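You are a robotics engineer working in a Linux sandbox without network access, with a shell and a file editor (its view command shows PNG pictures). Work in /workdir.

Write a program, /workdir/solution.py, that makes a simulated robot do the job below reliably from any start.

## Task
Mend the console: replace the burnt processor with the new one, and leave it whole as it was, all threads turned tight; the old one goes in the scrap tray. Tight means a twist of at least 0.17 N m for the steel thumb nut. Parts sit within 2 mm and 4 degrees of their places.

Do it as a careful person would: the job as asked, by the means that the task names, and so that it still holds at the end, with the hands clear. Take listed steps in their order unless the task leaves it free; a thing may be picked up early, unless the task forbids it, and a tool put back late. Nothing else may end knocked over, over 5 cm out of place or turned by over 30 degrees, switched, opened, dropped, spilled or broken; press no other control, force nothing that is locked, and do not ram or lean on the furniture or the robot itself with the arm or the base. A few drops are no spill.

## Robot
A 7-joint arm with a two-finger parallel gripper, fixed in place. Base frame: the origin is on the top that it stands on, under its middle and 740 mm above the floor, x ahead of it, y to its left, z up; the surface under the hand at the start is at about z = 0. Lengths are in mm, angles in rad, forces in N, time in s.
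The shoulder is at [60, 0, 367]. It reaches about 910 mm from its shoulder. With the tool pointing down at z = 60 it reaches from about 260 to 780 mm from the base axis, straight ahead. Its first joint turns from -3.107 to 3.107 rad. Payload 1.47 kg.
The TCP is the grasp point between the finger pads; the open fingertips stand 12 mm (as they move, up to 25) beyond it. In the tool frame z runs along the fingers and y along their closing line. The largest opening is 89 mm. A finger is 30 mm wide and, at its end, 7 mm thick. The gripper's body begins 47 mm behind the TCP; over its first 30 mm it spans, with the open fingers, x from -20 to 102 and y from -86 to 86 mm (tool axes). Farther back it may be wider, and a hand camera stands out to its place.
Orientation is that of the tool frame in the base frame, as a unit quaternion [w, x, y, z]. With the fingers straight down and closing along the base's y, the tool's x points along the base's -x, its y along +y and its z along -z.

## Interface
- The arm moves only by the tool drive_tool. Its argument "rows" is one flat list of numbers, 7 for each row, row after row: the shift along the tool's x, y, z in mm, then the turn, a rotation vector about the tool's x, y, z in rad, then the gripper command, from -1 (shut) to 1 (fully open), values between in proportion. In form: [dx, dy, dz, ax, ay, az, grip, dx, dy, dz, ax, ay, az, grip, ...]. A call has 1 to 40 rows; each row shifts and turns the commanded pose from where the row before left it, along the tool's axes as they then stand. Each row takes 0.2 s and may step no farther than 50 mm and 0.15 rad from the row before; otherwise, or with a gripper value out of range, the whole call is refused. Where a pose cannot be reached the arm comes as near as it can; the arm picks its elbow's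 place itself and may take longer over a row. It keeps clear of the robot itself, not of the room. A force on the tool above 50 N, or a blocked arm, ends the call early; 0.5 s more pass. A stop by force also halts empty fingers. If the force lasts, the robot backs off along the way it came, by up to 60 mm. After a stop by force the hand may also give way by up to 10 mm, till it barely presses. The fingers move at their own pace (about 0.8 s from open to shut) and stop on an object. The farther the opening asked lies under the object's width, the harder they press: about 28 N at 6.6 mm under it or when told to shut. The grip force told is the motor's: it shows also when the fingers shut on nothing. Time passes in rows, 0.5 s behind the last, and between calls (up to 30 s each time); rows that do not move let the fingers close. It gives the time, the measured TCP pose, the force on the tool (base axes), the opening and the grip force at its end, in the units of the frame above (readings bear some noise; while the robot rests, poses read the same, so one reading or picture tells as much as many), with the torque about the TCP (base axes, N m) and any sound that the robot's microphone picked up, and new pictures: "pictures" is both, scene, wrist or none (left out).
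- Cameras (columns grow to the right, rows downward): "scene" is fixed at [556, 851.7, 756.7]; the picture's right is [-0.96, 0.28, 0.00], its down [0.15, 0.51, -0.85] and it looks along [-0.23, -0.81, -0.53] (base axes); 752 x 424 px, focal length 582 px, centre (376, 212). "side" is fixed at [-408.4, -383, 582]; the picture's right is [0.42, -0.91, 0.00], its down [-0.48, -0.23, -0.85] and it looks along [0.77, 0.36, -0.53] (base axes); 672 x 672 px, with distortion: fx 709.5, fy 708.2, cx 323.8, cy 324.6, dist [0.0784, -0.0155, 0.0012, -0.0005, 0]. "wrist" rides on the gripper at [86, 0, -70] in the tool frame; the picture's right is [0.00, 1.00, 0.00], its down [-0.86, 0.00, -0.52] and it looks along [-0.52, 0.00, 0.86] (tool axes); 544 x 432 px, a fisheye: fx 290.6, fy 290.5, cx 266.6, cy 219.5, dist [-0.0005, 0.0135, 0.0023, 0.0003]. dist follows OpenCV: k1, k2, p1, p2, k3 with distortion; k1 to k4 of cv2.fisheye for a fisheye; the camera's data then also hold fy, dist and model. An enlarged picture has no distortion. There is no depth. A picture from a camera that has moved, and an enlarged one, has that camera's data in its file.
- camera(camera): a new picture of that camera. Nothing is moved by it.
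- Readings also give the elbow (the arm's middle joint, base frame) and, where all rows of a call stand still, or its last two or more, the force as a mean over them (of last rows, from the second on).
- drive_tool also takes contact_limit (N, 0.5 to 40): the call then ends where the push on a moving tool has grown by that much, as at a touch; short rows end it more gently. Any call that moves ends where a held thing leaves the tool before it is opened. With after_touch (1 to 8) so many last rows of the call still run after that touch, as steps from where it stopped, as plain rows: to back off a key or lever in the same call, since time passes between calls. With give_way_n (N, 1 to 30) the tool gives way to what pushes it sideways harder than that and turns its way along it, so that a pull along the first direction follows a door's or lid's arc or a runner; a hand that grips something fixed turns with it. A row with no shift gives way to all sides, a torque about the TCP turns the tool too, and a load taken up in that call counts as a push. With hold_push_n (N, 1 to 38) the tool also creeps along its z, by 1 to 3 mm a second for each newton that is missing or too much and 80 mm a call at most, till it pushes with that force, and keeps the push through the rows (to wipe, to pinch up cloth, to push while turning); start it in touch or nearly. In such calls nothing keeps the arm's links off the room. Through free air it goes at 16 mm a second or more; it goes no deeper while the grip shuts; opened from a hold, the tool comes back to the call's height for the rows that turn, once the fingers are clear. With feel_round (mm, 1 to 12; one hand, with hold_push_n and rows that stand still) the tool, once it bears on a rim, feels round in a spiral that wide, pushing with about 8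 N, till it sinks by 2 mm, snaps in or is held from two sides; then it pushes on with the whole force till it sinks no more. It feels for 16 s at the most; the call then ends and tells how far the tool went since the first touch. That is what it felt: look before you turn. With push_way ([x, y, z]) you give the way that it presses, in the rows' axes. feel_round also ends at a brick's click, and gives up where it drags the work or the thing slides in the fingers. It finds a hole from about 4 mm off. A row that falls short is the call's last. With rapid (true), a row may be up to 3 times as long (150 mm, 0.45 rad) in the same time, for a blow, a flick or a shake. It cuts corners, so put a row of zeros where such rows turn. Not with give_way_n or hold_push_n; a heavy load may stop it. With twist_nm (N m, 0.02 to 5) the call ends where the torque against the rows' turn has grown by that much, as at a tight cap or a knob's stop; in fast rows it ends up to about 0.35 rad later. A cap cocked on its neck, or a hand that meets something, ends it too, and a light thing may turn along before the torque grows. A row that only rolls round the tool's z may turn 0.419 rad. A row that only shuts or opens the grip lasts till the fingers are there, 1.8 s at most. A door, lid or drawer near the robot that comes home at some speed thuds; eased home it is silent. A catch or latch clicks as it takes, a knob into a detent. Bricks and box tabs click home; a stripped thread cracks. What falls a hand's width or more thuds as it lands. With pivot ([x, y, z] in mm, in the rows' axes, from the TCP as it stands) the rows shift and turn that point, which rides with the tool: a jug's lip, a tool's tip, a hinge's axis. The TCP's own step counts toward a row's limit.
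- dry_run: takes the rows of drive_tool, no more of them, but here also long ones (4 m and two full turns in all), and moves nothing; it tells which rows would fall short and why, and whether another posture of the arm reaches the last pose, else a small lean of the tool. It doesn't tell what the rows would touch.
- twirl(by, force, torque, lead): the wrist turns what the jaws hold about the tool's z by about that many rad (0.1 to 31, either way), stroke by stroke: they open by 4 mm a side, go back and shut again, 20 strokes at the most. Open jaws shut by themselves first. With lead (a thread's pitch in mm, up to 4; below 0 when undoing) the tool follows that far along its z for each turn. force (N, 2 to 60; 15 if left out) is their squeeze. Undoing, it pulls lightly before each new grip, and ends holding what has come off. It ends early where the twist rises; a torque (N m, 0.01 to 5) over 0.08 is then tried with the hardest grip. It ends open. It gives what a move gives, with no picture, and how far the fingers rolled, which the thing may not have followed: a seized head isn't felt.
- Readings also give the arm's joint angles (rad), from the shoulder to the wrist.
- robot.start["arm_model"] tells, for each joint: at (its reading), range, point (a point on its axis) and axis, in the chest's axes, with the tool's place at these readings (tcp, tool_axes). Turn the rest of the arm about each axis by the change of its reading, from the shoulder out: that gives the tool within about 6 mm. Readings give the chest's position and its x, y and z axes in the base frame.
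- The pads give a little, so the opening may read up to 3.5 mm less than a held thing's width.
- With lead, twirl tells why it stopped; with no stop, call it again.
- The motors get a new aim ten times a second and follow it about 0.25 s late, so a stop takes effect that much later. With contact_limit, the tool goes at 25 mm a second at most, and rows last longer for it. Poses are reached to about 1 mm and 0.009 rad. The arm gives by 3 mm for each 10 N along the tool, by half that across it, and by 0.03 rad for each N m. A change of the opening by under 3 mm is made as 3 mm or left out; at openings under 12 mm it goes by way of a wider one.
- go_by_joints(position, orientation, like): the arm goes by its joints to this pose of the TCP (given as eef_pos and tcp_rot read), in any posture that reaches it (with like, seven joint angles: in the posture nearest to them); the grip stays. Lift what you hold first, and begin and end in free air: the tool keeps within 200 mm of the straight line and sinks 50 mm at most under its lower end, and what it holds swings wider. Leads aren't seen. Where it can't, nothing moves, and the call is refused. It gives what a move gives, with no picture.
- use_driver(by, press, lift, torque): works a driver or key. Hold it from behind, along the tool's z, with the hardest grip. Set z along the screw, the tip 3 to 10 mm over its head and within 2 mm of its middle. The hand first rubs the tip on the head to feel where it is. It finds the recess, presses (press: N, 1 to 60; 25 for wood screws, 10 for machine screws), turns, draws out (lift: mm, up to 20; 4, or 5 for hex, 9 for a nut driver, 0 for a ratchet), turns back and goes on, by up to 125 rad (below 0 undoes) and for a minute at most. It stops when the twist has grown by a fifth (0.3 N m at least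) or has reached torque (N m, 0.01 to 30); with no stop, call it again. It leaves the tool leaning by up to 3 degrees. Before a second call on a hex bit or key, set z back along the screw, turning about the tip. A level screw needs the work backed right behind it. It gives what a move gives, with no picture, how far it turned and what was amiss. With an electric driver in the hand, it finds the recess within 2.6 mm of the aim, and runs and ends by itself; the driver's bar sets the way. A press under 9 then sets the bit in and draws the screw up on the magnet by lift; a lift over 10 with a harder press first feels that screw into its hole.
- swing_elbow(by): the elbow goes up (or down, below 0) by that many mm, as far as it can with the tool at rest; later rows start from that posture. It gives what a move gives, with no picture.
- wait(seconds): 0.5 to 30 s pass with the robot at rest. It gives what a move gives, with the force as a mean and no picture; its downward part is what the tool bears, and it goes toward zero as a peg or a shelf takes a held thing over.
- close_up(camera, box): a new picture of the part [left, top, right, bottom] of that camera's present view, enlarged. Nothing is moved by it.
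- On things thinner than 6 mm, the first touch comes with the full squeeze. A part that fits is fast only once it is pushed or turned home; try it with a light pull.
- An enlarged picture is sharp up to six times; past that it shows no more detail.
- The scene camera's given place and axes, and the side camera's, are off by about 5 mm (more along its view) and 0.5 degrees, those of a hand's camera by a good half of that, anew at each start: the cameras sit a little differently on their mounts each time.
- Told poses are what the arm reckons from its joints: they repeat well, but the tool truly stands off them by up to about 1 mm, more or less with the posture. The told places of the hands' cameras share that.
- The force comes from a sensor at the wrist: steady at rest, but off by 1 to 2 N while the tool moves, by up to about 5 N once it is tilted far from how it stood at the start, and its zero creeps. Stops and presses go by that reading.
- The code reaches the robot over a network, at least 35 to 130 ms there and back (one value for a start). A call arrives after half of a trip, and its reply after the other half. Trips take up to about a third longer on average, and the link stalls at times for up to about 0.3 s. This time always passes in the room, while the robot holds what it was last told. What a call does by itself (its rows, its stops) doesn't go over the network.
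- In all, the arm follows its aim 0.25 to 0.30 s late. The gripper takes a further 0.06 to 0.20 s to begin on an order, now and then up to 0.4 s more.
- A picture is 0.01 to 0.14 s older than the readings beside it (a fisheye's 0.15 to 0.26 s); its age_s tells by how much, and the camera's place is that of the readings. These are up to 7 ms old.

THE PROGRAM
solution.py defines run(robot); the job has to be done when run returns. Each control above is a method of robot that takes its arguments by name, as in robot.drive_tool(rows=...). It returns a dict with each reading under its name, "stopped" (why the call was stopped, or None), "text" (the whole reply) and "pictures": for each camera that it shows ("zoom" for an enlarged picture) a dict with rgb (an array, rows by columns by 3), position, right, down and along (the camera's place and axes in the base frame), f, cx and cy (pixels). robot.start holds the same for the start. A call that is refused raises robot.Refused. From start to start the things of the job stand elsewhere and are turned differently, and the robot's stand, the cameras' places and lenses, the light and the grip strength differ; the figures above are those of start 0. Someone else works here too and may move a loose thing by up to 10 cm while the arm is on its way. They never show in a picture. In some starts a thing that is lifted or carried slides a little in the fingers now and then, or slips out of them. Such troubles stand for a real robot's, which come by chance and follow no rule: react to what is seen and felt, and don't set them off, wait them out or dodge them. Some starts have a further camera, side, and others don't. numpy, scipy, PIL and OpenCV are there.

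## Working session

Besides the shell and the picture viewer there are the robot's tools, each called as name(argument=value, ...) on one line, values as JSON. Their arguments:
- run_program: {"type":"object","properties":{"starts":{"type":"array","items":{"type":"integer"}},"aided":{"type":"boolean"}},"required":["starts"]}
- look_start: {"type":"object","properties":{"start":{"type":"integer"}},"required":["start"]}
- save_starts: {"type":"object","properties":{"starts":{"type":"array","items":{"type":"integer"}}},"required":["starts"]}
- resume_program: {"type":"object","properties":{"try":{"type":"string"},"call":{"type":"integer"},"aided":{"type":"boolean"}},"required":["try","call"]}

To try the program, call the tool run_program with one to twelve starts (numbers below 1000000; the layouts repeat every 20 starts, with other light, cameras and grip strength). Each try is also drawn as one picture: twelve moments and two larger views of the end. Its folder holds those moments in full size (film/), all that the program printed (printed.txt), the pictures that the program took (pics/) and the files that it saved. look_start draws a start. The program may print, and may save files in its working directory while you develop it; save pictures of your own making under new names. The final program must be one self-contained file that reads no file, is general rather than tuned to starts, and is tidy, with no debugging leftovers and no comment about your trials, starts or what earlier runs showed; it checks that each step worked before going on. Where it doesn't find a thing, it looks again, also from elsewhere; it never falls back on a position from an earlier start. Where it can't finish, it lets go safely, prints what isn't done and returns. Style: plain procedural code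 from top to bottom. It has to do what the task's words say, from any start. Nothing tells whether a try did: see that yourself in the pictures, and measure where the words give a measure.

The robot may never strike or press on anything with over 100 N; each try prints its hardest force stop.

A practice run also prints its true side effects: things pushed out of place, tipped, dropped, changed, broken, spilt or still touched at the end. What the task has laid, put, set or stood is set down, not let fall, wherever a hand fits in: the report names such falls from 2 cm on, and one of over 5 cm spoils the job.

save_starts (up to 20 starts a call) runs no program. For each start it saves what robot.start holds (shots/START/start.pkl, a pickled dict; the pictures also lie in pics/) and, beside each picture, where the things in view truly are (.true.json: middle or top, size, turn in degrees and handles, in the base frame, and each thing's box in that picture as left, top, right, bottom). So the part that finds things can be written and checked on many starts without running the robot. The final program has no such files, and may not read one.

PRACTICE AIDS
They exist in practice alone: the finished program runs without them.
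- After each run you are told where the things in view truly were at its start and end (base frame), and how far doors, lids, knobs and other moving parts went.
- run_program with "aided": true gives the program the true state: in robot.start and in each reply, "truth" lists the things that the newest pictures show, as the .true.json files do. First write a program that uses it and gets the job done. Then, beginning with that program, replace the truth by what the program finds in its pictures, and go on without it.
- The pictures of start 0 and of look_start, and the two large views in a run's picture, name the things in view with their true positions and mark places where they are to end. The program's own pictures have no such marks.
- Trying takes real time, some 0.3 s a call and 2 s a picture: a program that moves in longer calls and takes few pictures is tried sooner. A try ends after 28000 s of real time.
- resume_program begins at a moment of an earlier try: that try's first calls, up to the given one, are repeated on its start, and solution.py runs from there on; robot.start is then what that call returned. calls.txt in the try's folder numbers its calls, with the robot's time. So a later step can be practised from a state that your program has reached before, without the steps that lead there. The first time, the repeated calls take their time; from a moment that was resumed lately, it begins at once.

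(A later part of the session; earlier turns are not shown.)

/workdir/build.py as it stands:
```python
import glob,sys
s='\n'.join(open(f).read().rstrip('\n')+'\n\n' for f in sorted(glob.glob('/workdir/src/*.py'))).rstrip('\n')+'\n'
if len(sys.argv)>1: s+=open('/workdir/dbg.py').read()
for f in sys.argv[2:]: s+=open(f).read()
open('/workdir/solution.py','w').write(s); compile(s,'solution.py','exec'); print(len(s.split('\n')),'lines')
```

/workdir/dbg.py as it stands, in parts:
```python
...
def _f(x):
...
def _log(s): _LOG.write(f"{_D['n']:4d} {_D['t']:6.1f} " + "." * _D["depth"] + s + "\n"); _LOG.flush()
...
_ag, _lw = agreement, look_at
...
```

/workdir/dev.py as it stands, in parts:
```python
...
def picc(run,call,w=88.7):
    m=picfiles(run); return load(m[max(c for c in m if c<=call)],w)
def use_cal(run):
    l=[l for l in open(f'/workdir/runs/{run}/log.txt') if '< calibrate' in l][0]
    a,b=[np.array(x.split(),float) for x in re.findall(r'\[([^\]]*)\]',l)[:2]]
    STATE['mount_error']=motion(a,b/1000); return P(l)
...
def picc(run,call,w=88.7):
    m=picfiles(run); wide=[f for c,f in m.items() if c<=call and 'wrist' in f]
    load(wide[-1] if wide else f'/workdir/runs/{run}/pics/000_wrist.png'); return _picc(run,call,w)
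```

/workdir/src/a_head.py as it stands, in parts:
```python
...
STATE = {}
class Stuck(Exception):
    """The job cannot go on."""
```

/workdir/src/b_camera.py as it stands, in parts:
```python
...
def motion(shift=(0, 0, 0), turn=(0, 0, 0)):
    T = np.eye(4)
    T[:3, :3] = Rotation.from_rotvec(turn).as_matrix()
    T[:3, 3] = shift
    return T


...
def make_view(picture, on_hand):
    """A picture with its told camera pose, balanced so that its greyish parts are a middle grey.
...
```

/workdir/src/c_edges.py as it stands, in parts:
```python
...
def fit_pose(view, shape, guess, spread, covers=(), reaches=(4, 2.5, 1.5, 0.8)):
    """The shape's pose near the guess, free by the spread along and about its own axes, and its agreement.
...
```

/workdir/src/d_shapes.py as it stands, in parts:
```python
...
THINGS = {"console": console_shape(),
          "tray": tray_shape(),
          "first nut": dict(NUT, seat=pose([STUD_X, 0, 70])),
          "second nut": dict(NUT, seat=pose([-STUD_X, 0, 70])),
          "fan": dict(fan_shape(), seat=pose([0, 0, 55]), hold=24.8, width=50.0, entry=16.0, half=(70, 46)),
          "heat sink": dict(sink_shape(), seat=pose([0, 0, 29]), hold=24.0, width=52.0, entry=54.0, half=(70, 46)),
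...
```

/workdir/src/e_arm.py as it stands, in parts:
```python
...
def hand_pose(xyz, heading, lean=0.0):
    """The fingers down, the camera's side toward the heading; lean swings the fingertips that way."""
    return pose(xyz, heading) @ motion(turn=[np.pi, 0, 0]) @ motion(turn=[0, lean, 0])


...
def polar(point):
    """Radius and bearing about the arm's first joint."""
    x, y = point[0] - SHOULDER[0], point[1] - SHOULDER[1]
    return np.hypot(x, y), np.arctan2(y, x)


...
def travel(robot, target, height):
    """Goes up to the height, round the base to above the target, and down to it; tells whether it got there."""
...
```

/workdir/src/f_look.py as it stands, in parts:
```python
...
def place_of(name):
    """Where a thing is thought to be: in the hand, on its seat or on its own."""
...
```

View /tmp/m.png

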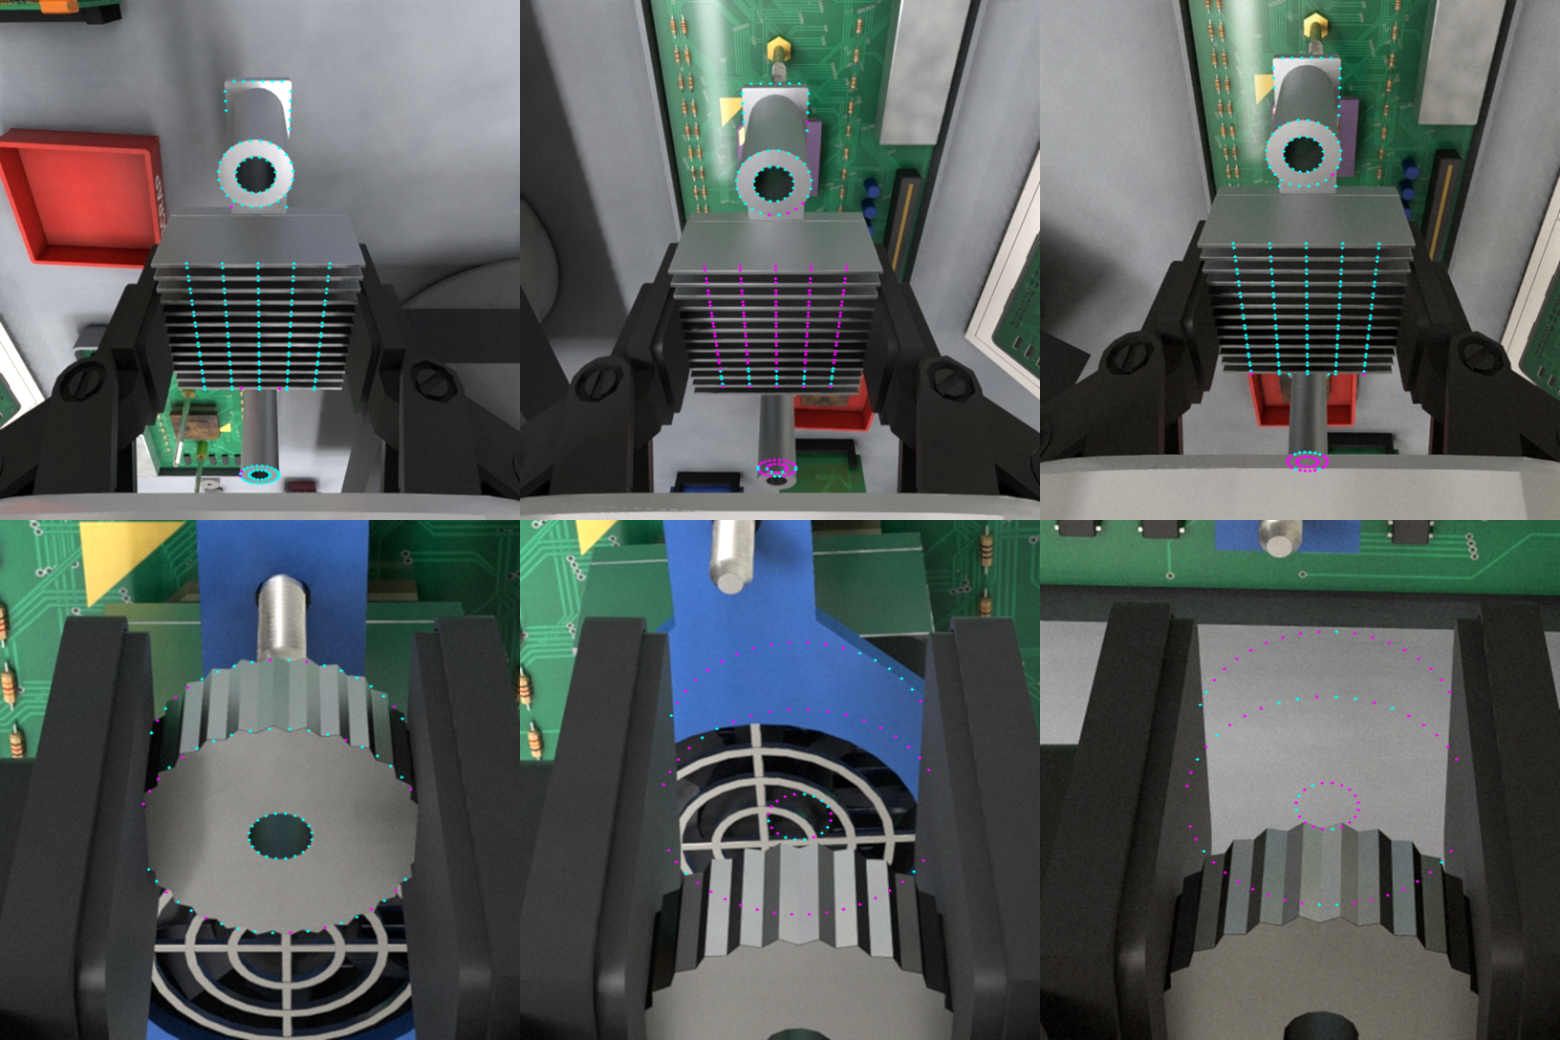

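```bash
cd /workdir && awk '$1>=328 && $1<=336' runs/014_start38/log.txt | cut -c1-200; awk '$1>=437 && $1<=462' runs/014_start38/log.txt | cut -c1-200; cat > /tmp/a.py <<'EOF'
exec(open('/workdir/dev.py').read())
run='014_start38'; use_cal(run)
for c,name,w,z in ((328,'heat sink',52,24),(333,'heat sink',52,24),(437,'heat sink',52,24),(445,'heat sink',52,24),(450,'heat sink',52,24),(363,'burnt processor',44,21),(368,'burnt processor',44,21),(372,'burnt processor',44,21)):
    v=picc(run,c,w); sh=THINGS[name]; out=[]
    for x in (-2,0,2):
      for zz in (-1,1):
        T=v['tool']@motion([x,0,z+zz],[np.pi,0,0])
        T,q=fit_pose(v,sh,T,(1,1,3,.03,.03,.02)); out.append((round(float(q),2),np.round((np.linalg.inv(v['tool'])@T)[:3,3],1).tolist()))
    print(c,np.round(v['tool'][:3,3],1),v.get('age_s'),sorted(out)[::-1][:3])
EOF
python3 /tmp/a.py
```

```text
 328  501.9 ...< measure_held [2 2 0.20] = True [-0.39  0.13 23.57] [-2.  1.  0.] w52.1 q[0.98]
 329  503.3 ...< lower -10.00 6 = -0.20 H(272.7,77.6,63.0 h90.5 l-0.1) F[0.2, 0.1, -1.1] [0.44 10.44 0.01]
 330  507.1 ...< lower -77.00 6 = 0.20 H(272.9,77.9,140.2 h90.5 l-0.1) F[-0.1, 0.1, -0.9] [0.11 87.64 0.01]
 330  507.1 ..< lift heat sink P(273.0,77.5,29.6 y90.5 t0.1) = True 
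 330  507.1 .< pick heat sink = True 
 330  507.1 .> park heat sink
 330  507.1 ..< free_place heat sink = P(208.1,-203.1,0.0 y-90.1 t0.0) 
 333  514.1 ...< measure_held  = True [ 1.77 -0.08 23.93] [0. 4. 0.] w52.1 q[0.25, 0.42, 0.6, 0.53, 0.14, 0.15]
 335  522.3 ....! drive_tool {'contact_limit': 3} [207.7, -200.5, 24.3] w52.1 F[-0.3, 0.3, -0.6] j[0.1 0.4] stopped in row 9: the force on the tool changed by as much as was asked; the commanded pose 
 335  522.3 ...< lower 18 3 = 5.70 H(207.7,-200.5,24.3 h-90.3 l-0.1) F[-0.3, 0.3, -0.6] [287.20 -28.63 0.01]
 437  681.2 ...< measure_held [2 2 0.20] = True [-0.08  0.13 23.42] [ 3. -1.  2.] w52.1 q[0.96]
 438  682.4 ...< lower -10.00 6 = -0.10 H(207.9,-202.4,33.5 h-90.0 l0.1) F[-0.1, 0.5, -1.2] [287.45 -18.96 0.00]
 439  687.5 ...< lower -106.50 6 = -0.70 H(208.8,-202.3,139.3 h-90.0 l0.2) F[-0.2, 0.5, -1.1] [287.17 86.84 0.00]
 439  687.5 ..< lift heat sink P(208.1,-202.4,0.0 y-90.3 t0.0) = True 
 439  687.5 .< pick heat sink = True 
 439  687.5 .> put_on_seat heat sink
 443  699.1 ..< sight console P(273.2,77.5,0.0 y90.1 t0.0) = P(273.1,77.3,0.2 y90.1 t0.0) q[0.88]
 445  700.4 ..< measure_held  = True [-2.1   0.13 22.84] [ 2. -2.  3.] w52.1 q[0.16, 0.58, 0.54, 0.48, 0.2, 0.18]
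 448  704.4 ..< sight console P(273.1,77.3,0.2 y90.1 t0.0) = P(273.0,77.3,0.0 y90.1 t0.0) q[0.88]
 450  705.6 ..< measure_held  = True [-2.01  0.2  22.8 ] [ 1. -2.  2.] w52.1 q[0.17, 0.51, 0.55, 0.48, 0.19, 0.19]
 456  712.9 ..< line_up H(272.8,79.3,108.8 h90.3 l0.1) = None err [ 0.08  0.   -0.03] [-2.  4.  1.]
 457  719.6 ...! drive_tool {'contact_limit': 4} [273.4, 79.1, 52.3] w52.1 F[0.6, 0.3, 1.5] j[-0.2 -0.8] stopped in row 30: the force on the tool changed by as much as was asked; the commanded pose no
 457  719.6 ..< lower 59.97 4 = 3.47 H(273.4,79.1,52.3 h90.3 l0.3) F[0.6, 0.3, 1.5] [0.64 0.46 0.00]
 459  725.0 ..< lower -87.80 6 = 0.50 H(272.4,79.6,140.5 h90.2 l0.1) F[-0.2, 0.0, -0.2] 
 459  725.0 .< put_on_seat heat sink = True 
 462  727.6 ...< sight console P(273.0,77.3,0.0 y90.1 t0.0) = P(273.1,77.6,0.0 y90.1 t0.0) q[0.91]
328 [273.2  76.5  53.3] 0.171 [(0.91, [0.9, 0.2, 23.6]), (0.91, [0.8, 0.2, 23.6]), (0.91, [0.8, 0.2, 23.6])]
333 [ 207.4 -204.   142. ] 0.184 [(0.98, [0.7, 0.2, 23.7]), (0.97, [0.8, 0.2, 23.6]), (0.97, [0.7, 0.2, 23.7])]
437 [ 208.  -203.8   23.2] 0.189 [(0.96, [-1.1, 0.1, 22.8]), (0.96, [-1.2, 0.1, 22.9]), (0.96, [-1.2, 0.1, 22.9])]
445 [272.2  76.6 138.1] 0.192 [(0.95, [-1.0, 0.2, 22.9]), (0.95, [-1.1, 0.2, 22.9]), (0.94, [-1.1, 0.2, 22.9])]
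450 [271.9  78.2 110.2] 0.161 [(0.95, [-1.0, 0.3, 22.9]), (0.95, [-1.1, 0.3, 22.9]), (0.95, [-1.1, 0.3, 22.9])]
363 [272.4  76.1  41. ] 0.164 [(0.85, [1.3, 0.2, 20.7]), (0.85, [1.3, 0.2, 20.7]), (0.84, [0.9, 0.2, 21.1])]
368 [ 317.6 -167.6   67.9] 0.193 [(0.91, [1.1, 0.3, 20.8]), (0.91, [0.6, 0.2, 21.3]), (0.9, [1.4, 0.3, 20.6])]
372 [ 315.9 -165.5   27.9] 0.186 [(0.98, [1.4, 0.2, 20.5]), (0.98, [1.4, 0.2, 20.5]), (0.98, [1.1, 0.2, 20.8])]
```

```bash
cd /workdir && cat > x_m.py <<'EOF'
def look_at(robot, shape, T, margin=12.0):
    v = _lw(robot, shape, T, margin); _D["q"] = []
    r = robot.camera(camera="wrist"); w = make_view(r["pictures"]["wrist"], True)
    M = np.linalg.inv(STATE["tool"]) @ w["told"]; Z = np.linalg.inv(STATE["tool"]) @ v["told"]
    _log(f"M {_f(STATE['tool'])} wide {np.round(M[:3,3],2)} rot {np.round(Rotation.from_matrix(STATE['mount'][:3,:3].T@M[:3,:3]).as_rotvec()*1000,1)} zoom {np.round(Z[:3,3],2)} eef {r.get('eef_pos')} keys {len(r)}")
    return v
def survey(robot):
    c = place_of("console")
    for h in (0, 1.5, 3.0, -1.5, 0):
        travel(robot, hand_pose([*c[:2, 3], 140], polar(c[:3,3])[1] + h * 0.9), 140); look_at(robot, THINGS["console"], c)
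    raise Stuck("short")
EOF
python3 build.py debug x_m.py
```

```text
1439 lines
```

run_program(starts=[38,30])

```text
start 38: the program ran to its end; ended at 74 s after 43 calls; force stops 0; side effects: none; picture: runs/015_start38/film.png
truly, at the start (base frame, mm): new processor middle [158.0, 280.0, 15.0], turned -90.0 degrees; heat sink middle [274.0, 80.0, 47.0], turned -90.0 degrees; cooling fan middle [274.0, 80.0, 62.0], turned -90.0 degrees; steel thumb nut middle [274.0, 136.0, 76.0], turned -90.0 degrees; steel thumb nut middle [274.0, 24.0, 76.0], turned -90.0 degrees; scrap tray top [318.0, -165.0, 4.0], turned 86.0 degrees; leaflet middle [524.0, 117.0, 133.0], turned -90.0 degrees; open console middle [288.0, 80.0, 42.0], turned -90.0 degrees; scrap tray middle [318.0, -165.0, 11.0], turned -94.0 degrees
truly, at the end (base frame, mm): new processor middle [158.0, 280.0, 15.0], turned -90.0 degrees; heat sink middle [274.0, 80.0, 47.0], turned -90.0 degrees; cooling fan middle [274.0, 80.0, 62.0], turned -90.0 degrees; steel thumb nut middle [274.0, 136.0, 76.0], turned -90.0 degrees; steel thumb nut middle [274.0, 24.0, 76.0], turned -90.0 degrees; scrap tray top [318.0, -165.0, 4.0], turned 86.0 degrees; open console middle [288.0, 80.0, 42.0], turned -90.0 degrees; leaflet middle [524.0, 117.0, 133.0], turned -90.0 degrees; scrap tray middle [318.0, -165.0, 11.0], turned -94.0 degrees; memory card middle [318.0, -281.0, 37.0], turned -90.0 degrees; red plug middle [318.0, 451.0, 6.0], turned 90.0 degrees
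Stopped: short. Not done: take off first nut, take off second nut, take off fan, take off heat sink, scrap burnt processor, put on new processor, put on heat sink, put on fan, put on first nut, run down first nut, put on second nut, tighten second nut, tighten first nut, tighten second nut, scrap burnt processor
t 73.7 calls 43

start 30: the program ran to its end; ended at 70 s after 42 calls; force stops 0; side effects: none; picture: runs/015_start30/film.png
truly, at the start (base frame, mm): new processor middle [730.0, -208.0, 15.0], turned -180.0 degrees; heat sink middle [530.0, -324.0, 47.0], turned 180.0 degrees; cooling fan middle [530.0, -324.0, 62.0], turned -180.0 degrees; steel thumb nut middle [586.0, -324.0, 76.0], turned -180.0 degrees; steel thumb nut middle [474.0, -324.0, 76.0], turned -180.0 degrees; scrap tray top [313.0, -285.0, 4.0], turned 13.0 degrees; memory card middle [169.0, -368.0, 37.0], turned -180.0 degrees; scrap tray middle [313.0, -285.0, 11.0], turned -167.0 degrees; sound card middle [124.0, -368.0, 37.0], turned -180.0 degrees; video card middle [89.0, -238.0, 37.0], turned -180.0 degrees; processor card middle [79.0, -368.0, 37.0], turned -180.0 degrees; open console middle [530.0, -338.0, 42.0], turned -180.0 degrees; leaflet middle [543.0, -546.0, 133.0], turned 178.0 degrees
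truly, at the end (base frame, mm): new processor middle [730.0, -208.0, 15.0], turned -180.0 degrees; heat sink middle [530.0, -324.0, 47.0], turned 180.0 degrees; cooling fan middle [530.0, -324.0, 62.0], turned -180.0 degrees; steel thumb nut middle [586.0, -324.0, 76.0], turned -180.0 degrees; steel thumb nut middle [474.0, -324.0, 76.0], turned -180.0 degrees; scrap tray top [313.0, -285.0, 4.0], turned 13.0 degrees; open console middle [530.0, -338.0, 42.0], turned -180.0 degrees; leaflet middle [543.0, -546.0, 133.0], turned 178.0 degrees; scrap tray middle [313.0, -285.0, 11.0], turned -167.0 degrees; memory card middle [169.0, -368.0, 37.0], turned -180.0 degrees; red plug middle [901.0, -368.0, 6.0], turned 0.0 degrees
Stopped: short. Not done: take off first nut, take off second nut, take off fan, take off heat sink, scrap burnt processor, put on new processor, put on heat sink, put on fan, put on first nut, run down first nut, put on second nut, tighten second nut, tighten first nut, tighten second nut, scrap burnt processor
t 70.2 calls 42
```

```bash
cd /workdir && grep -h " \.*M H\|calibrate  =" runs/015_start38/log.txt runs/015_start30/log.txt | cut -c1-200
```

```text
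   5   16.6 .M H(322.6,97.4,349.7 h90.4 l-0.2) wide [ 85.41  -0.19 -69.86] rot [1.1 2.  0.5] zoom [ 85.41  -0.19 -69.86] eef None keys 4
   9   21.1 .M H(322.1,98.4,230.1 h89.8 l-0.0) wide [ 85.5   -0.24 -69.6 ] rot [ 1.1  4.2 -0.6] zoom [ 85.5   -0.24 -69.6 ] eef None keys 4
  13   26.6 .M H(274.3,80.1,160.1 h-24.6 l0.1) wide [ 86.75   0.75 -69.87] rot [4.2 3.1 1.6] zoom [ 86.75   0.75 -69.87] eef None keys 4
  18   37.6 .M H(273.9,80.1,160.3 h141.6 l0.0) wide [ 85.48  -0.63 -69.85] rot [1.5 1.3 0.4] zoom [ 85.48  -0.63 -69.85] eef None keys 4
  22   42.3 .M H(274.2,80.2,160.1 h90.0 l0.1) wide [ 85.2   -0.   -70.08] rot [2.1 3.1 0.2] zoom [ 85.2   -0.   -70.08] eef None keys 4
  22   42.3 < calibrate  = None [1.01 0.38 1.29] [-1.2 -2.1 -2.4] P(274.4,78.7,0.0 y90.2 t0.0) 
  26   47.8 M H(273.6,78.7,139.6 h19.8 l0.1) wide [ 86.16   0.82 -70.03] rot [ 3.2  2.1 -0.2] zoom [ 86.16   0.82 -70.03] eef None keys 4
  30   53.8 M H(273.6,78.8,139.9 h97.1 l0.1) wide [ 85.48  -0.19 -69.77] rot [1.1 4.6 2.1] zoom [ 85.49  -0.29 -69.77] eef None keys 4
  34   58.3 M H(273.9,78.8,139.7 h174.5 l-0.0) wide [ 86.1   -0.96 -69.9 ] rot [ 0.4  1.9 -0. ] zoom [ 86.1   -0.96 -69.9 ] eef None keys 4
  38   66.5 M H(273.7,78.7,139.9 h-57.1 l-0.2) wide [ 87.13   0.52 -69.81] rot [ 3.8  0.4 -0.1] zoom [ 87.13   0.52 -69.81] eef None keys 4
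  42   72.1 M H(274.0,78.8,139.8 h19.9 l-0.2) wide [ 86.03   0.97 -69.93] rot [3.7 2.2 1.6] zoom [ 86.03   0.97 -69.93] eef None keys 4
   4   14.1 .M H(531.9,-338.6,349.9 h0.1 l-0.2) wide [ 85.52   0.53 -69.84] rot [ 0.5  0.7 -0.5] zoom [ 85.52   0.43 -69.84] eef None keys 4
   8   18.7 .M H(530.3,-324.4,229.7 h-0.2 l0.1) wide [ 85.54   0.66 -69.73] rot [-1.6 -0.6  1.6] zoom [ 85.54   0.66 -69.73] eef None keys 4
  12   24.4 .M H(530.6,-324.4,160.1 h-114.7 l-0.1) wide [ 86.72   0.45 -69.75] rot [-0.9 -0.5  0.1] zoom [ 86.72   0.45 -69.75] eef None keys 4
  16   31.1 .M H(530.5,-323.9,159.4 h51.3 l-0.3) wide [ 85.43  -0.15 -69.98] rot [ 0.3 -0.4 -1.1] zoom [ 85.43  -0.15 -69.98] eef None keys 4
  20   35.9 .M H(530.2,-324.4,159.6 h-0.2 l-0.0) wide [ 85.7    0.32 -69.8 ] rot [-1.3  0.8 -0.9] zoom [ 85.7    0.32 -69.8 ] eef None keys 4
  20   35.9 < calibrate  = None [ 0.57  2.21 -1.95] [ 0.  -0.9  0.6] P(529.2,-324.5,0.0 y-0.2 t0.0) 
  24   40.9 M H(529.3,-324.6,139.7 h-34.6 l0.1) wide [ 85.94   0.97 -69.74] rot [-0.9 -0.5  1.1] zoom [ 85.94   0.97 -69.74] eef None keys 4
  28   45.4 M H(529.3,-324.3,140.0 h42.5 l-0.1) wide [ 85.62  -0.52 -69.9 ] rot [-0.8  0.8  0.1] zoom [ 85.62  -0.52 -69.9 ] eef None keys 4
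  32   50.1 M H(529.4,-324.4,140.1 h119.8 l-0.1) wide [ 86.25  -0.76 -69.95] rot [-0.  -1.3 -0.8] zoom [ 86.25  -0.76 -69.95] eef None keys 4
  37   64.3 M H(529.6,-324.4,140.0 h-111.9 l0.2) wide [ 86.99   0.28 -69.76] rot [-1.3  1.  -0.3] zoom [ 86.99   0.28 -69.76] eef None keys 4
  41   68.6 M H(529.3,-324.6,139.7 h-34.6 l0.0) wide [ 86.03   0.98 -69.7 ] rot [-1.2 -1.2  0.7] zoom [ 86.03   0.98 -69.7 ] eef None keys 4
```

```bash
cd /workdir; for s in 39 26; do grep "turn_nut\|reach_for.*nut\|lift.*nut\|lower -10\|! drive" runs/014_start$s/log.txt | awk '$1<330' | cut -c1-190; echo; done
```

```text
  42   79.7 ..< reach_for first nut 2 = P(359.8,-26.7,70.0 y45.3 t0.0) H(359.4,-26.6,97.1 h44.9 l-0.1) j3 0.2
  42   79.7 ..> turn_nut 5.31
 117  190.1 ..< turn_nut 5.31 = True 
 131  205.3 ..< reach_for first nut = P(359.0,-26.1,74.8 y45.6 t0.1) H(358.8,-25.9,100.7 h45.4 l0.1) j3 0.0
 135  209.0 ...< lower -10.00 6 = -0.30 H(358.8,-26.2,110.6 h45.5 l0.1) F[0.2, 0.0, -0.5] [0.54 14.55 0.00]
 136  210.8 ..< lift first nut P(359.0,-26.1,74.8 y45.6 t0.1) = True 
 141  221.2 ....! drive_tool {'contact_limit': 3} [412.8, 69.8, 26.1] w24.5 F[0.2, 0.6, 0.3] j[ 0.  -0.4] stopped in row 8: the force on the tool changed by as much as was asked; the command
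 156  242.8 ..< reach_for second nut 2 = P(280.0,-105.6,70.2 y45.7 t0.0) H(280.1,-105.6,99.3 h45.6 l0.1) j3 -0.2
 156  242.8 ..> turn_nut 5.16
 231  357.5 ..< turn_nut 5.16 = True 
 245  372.7 ..< reach_for second nut = P(279.1,-105.4,74.5 y45.5 t0.0) H(279.0,-105.0,101.6 h45.4 l-0.0) j3 -0.4
 249  376.3 ...< lower -10.00 6 = -1.50 H(278.9,-105.1,110.3 h45.4 l-0.1) F[-0.1, 0.1, -0.6] [1.35 12.85 0.00]
 250  378.2 ..< lift second nut P(279.1,-105.4,74.5 y45.5 t0.0) = True 
 255  390.0 ....! drive_tool {'contact_limit': 3} [300.5, 82.3, 27.1] w24.0 F[-0.1, 0.1, -0.4] j[-0.1 -0.3] stopped in row 9: the force on the tool changed by as much as was asked; the comma
 281  423.8 ...< lower -10.00 6 = -0.60 H(318.5,-66.3,90.2 h45.8 l-0.1) F[0.1, 0.1, -1.1] [0.60 9.75 0.00]
 287  437.3 ....! drive_tool {'contact_limit': 3} [498.4, 54.0, 25.9] w50.3 F[0.3, 0.4, 0.1] j[-0.  -0.7] stopped in row 8: the force on the tool changed by as much as was asked; the command
 308  466.0 ...< lower -10.00 6 = -0.60 H(318.8,-65.6,62.4 h45.2 l0.1) F[1.6, -0.1, -1.8] [0.68 9.75 0.00]
 314  481.9 ....! drive_tool {'contact_limit': 3} [254.8, 167.4, 24.2] w52.0 F[0.6, 0.2, -1.6] j[-0.1  0.1] stopped in row 8: the force on the tool changed by as much as was asked; the comma

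  46   81.2 ..< reach_for first nut 2 = P(713.8,256.0,70.7 y45.4 t0.1) H(713.3,256.1,99.1 h45.8 l-0.3) j3 0.1
  46   81.2 ..> turn_nut 4.47
 111  179.3 ..< turn_nut 4.47 = True 
 123  196.7 ..< reach_for first nut = P(713.2,256.0,74.8 y45.5 t0.1) H(713.2,256.2,101.1 h45.6 l-0.0) j3 0.1
 127  200.3 ....! drive_tool {'contact_limit': 6} [713.2, 255.7, 101.4] w24.7 F[-0.1, -0.8, 0.4] j[ 0.1 -0.4] stopped in row 2: the force on the tool changed by as much as was asked; the com
 127  200.3 ...< lower -10.00 6 = -10.10 H(713.2,255.7,101.4 h45.6 l-0.0) F[-0.1, -0.8, 0.4] [0.25 4.89 0.00]
 128  201.4 ....! drive_tool {'contact_limit': 6} [712.3, 256.0, 101.3] w24.7 F[-2.1, -0.6, 0.4] j[ 0.1 -0.4] stopped in row 2: the force on the tool changed by as much as was asked; the com
 129  202.5 ....! drive_tool {'contact_limit': 6} [711.4, 256.3, 101.5] w24.7 F[-5.3, -0.9, 0.1] j[ 0.1 -0.4] stopped in row 3: the force on the tool changed by as much as was asked; the com
 130  203.7 ....! drive_tool {'contact_limit': 6} [713.3, 255.6, 101.4] w24.7 F[0.3, -0.7, 0.4] j[ 0.1 -0.4] stopped in row 3: the force on the tool changed by as much as was asked; the comm
 131  204.9 ....! drive_tool {'contact_limit': 6} [711.3, 256.5, 101.3] w24.7 F[-6.0, -1.4, -0.1] j[ 0.1 -0.4] stopped in row 3: the force on the tool changed by as much as was asked; the co
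 133  208.8 ..< lift first nut P(713.2,256.0,74.8 y45.5 t0.1) = False 
 150  229.0 ..< reach_for first nut 2 = P(710.5,257.0,74.9 y46.5 t0.1) H(710.5,257.5,102.3 h46.7 l-0.1) j3 0.1
 150  229.0 ..> turn_nut 0.80
 165  249.6 ..< turn_nut 0.80 = True 
 182  271.5 ..< reach_for first nut = P(710.6,257.2,76.1 y46.5 t0.0) H(710.5,257.2,102.7 h46.7 l0.0) j3 0.1
 186  275.5 ...< lower -10.00 6 = -0.60 H(710.3,257.0,112.0 h46.7 l0.2) F[0.3, 0.3, -0.2] [1.13 15.41 0.00]
 187  277.3 ..< lift first nut P(710.6,257.2,76.1 y46.5 t0.0) = True 
 192  287.9 ....! drive_tool {'contact_limit': 3} [621.1, 347.4, 28.1] w24.7 F[0.0, 0.0, 0.8] j[ 0.1 -0.2] stopped in row 9: the force on the tool changed by as much as was asked; the comman
 213  315.9 ..< reach_for second nut 2 = P(633.2,176.5,70.6 y46.5 t0.1) H(633.7,176.7,98.5 h46.4 l-0.0) j3 0.1
 213  315.9 ..> turn_nut 4.94
 283  421.3 ..< turn_nut 4.94 = True 
 300  442.5 ..< reach_for second nut = P(632.8,176.5,74.8 y46.5 t0.0) H(633.2,176.2,100.7 h46.6 l0.0) j3 0.2
 304  446.3 ...< lower -10.00 6 = -0.20 H(632.7,176.0,110.7 h46.6 l0.0) F[0.1, 0.2, -0.4] [1.03 14.35 0.00]
 305  448.2 ..< lift second nut P(632.8,176.5,74.8 y46.5 t0.0) = True 
 310  458.8 ....! drive_tool {'contact_limit': 3} [542.3, 271.3, 26.3] w24.3 F[0.0, 0.1, -0.1] j[ 0.2 -0.1] stopped in row 10: the force on the tool changed by as much as was asked; the comm
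```

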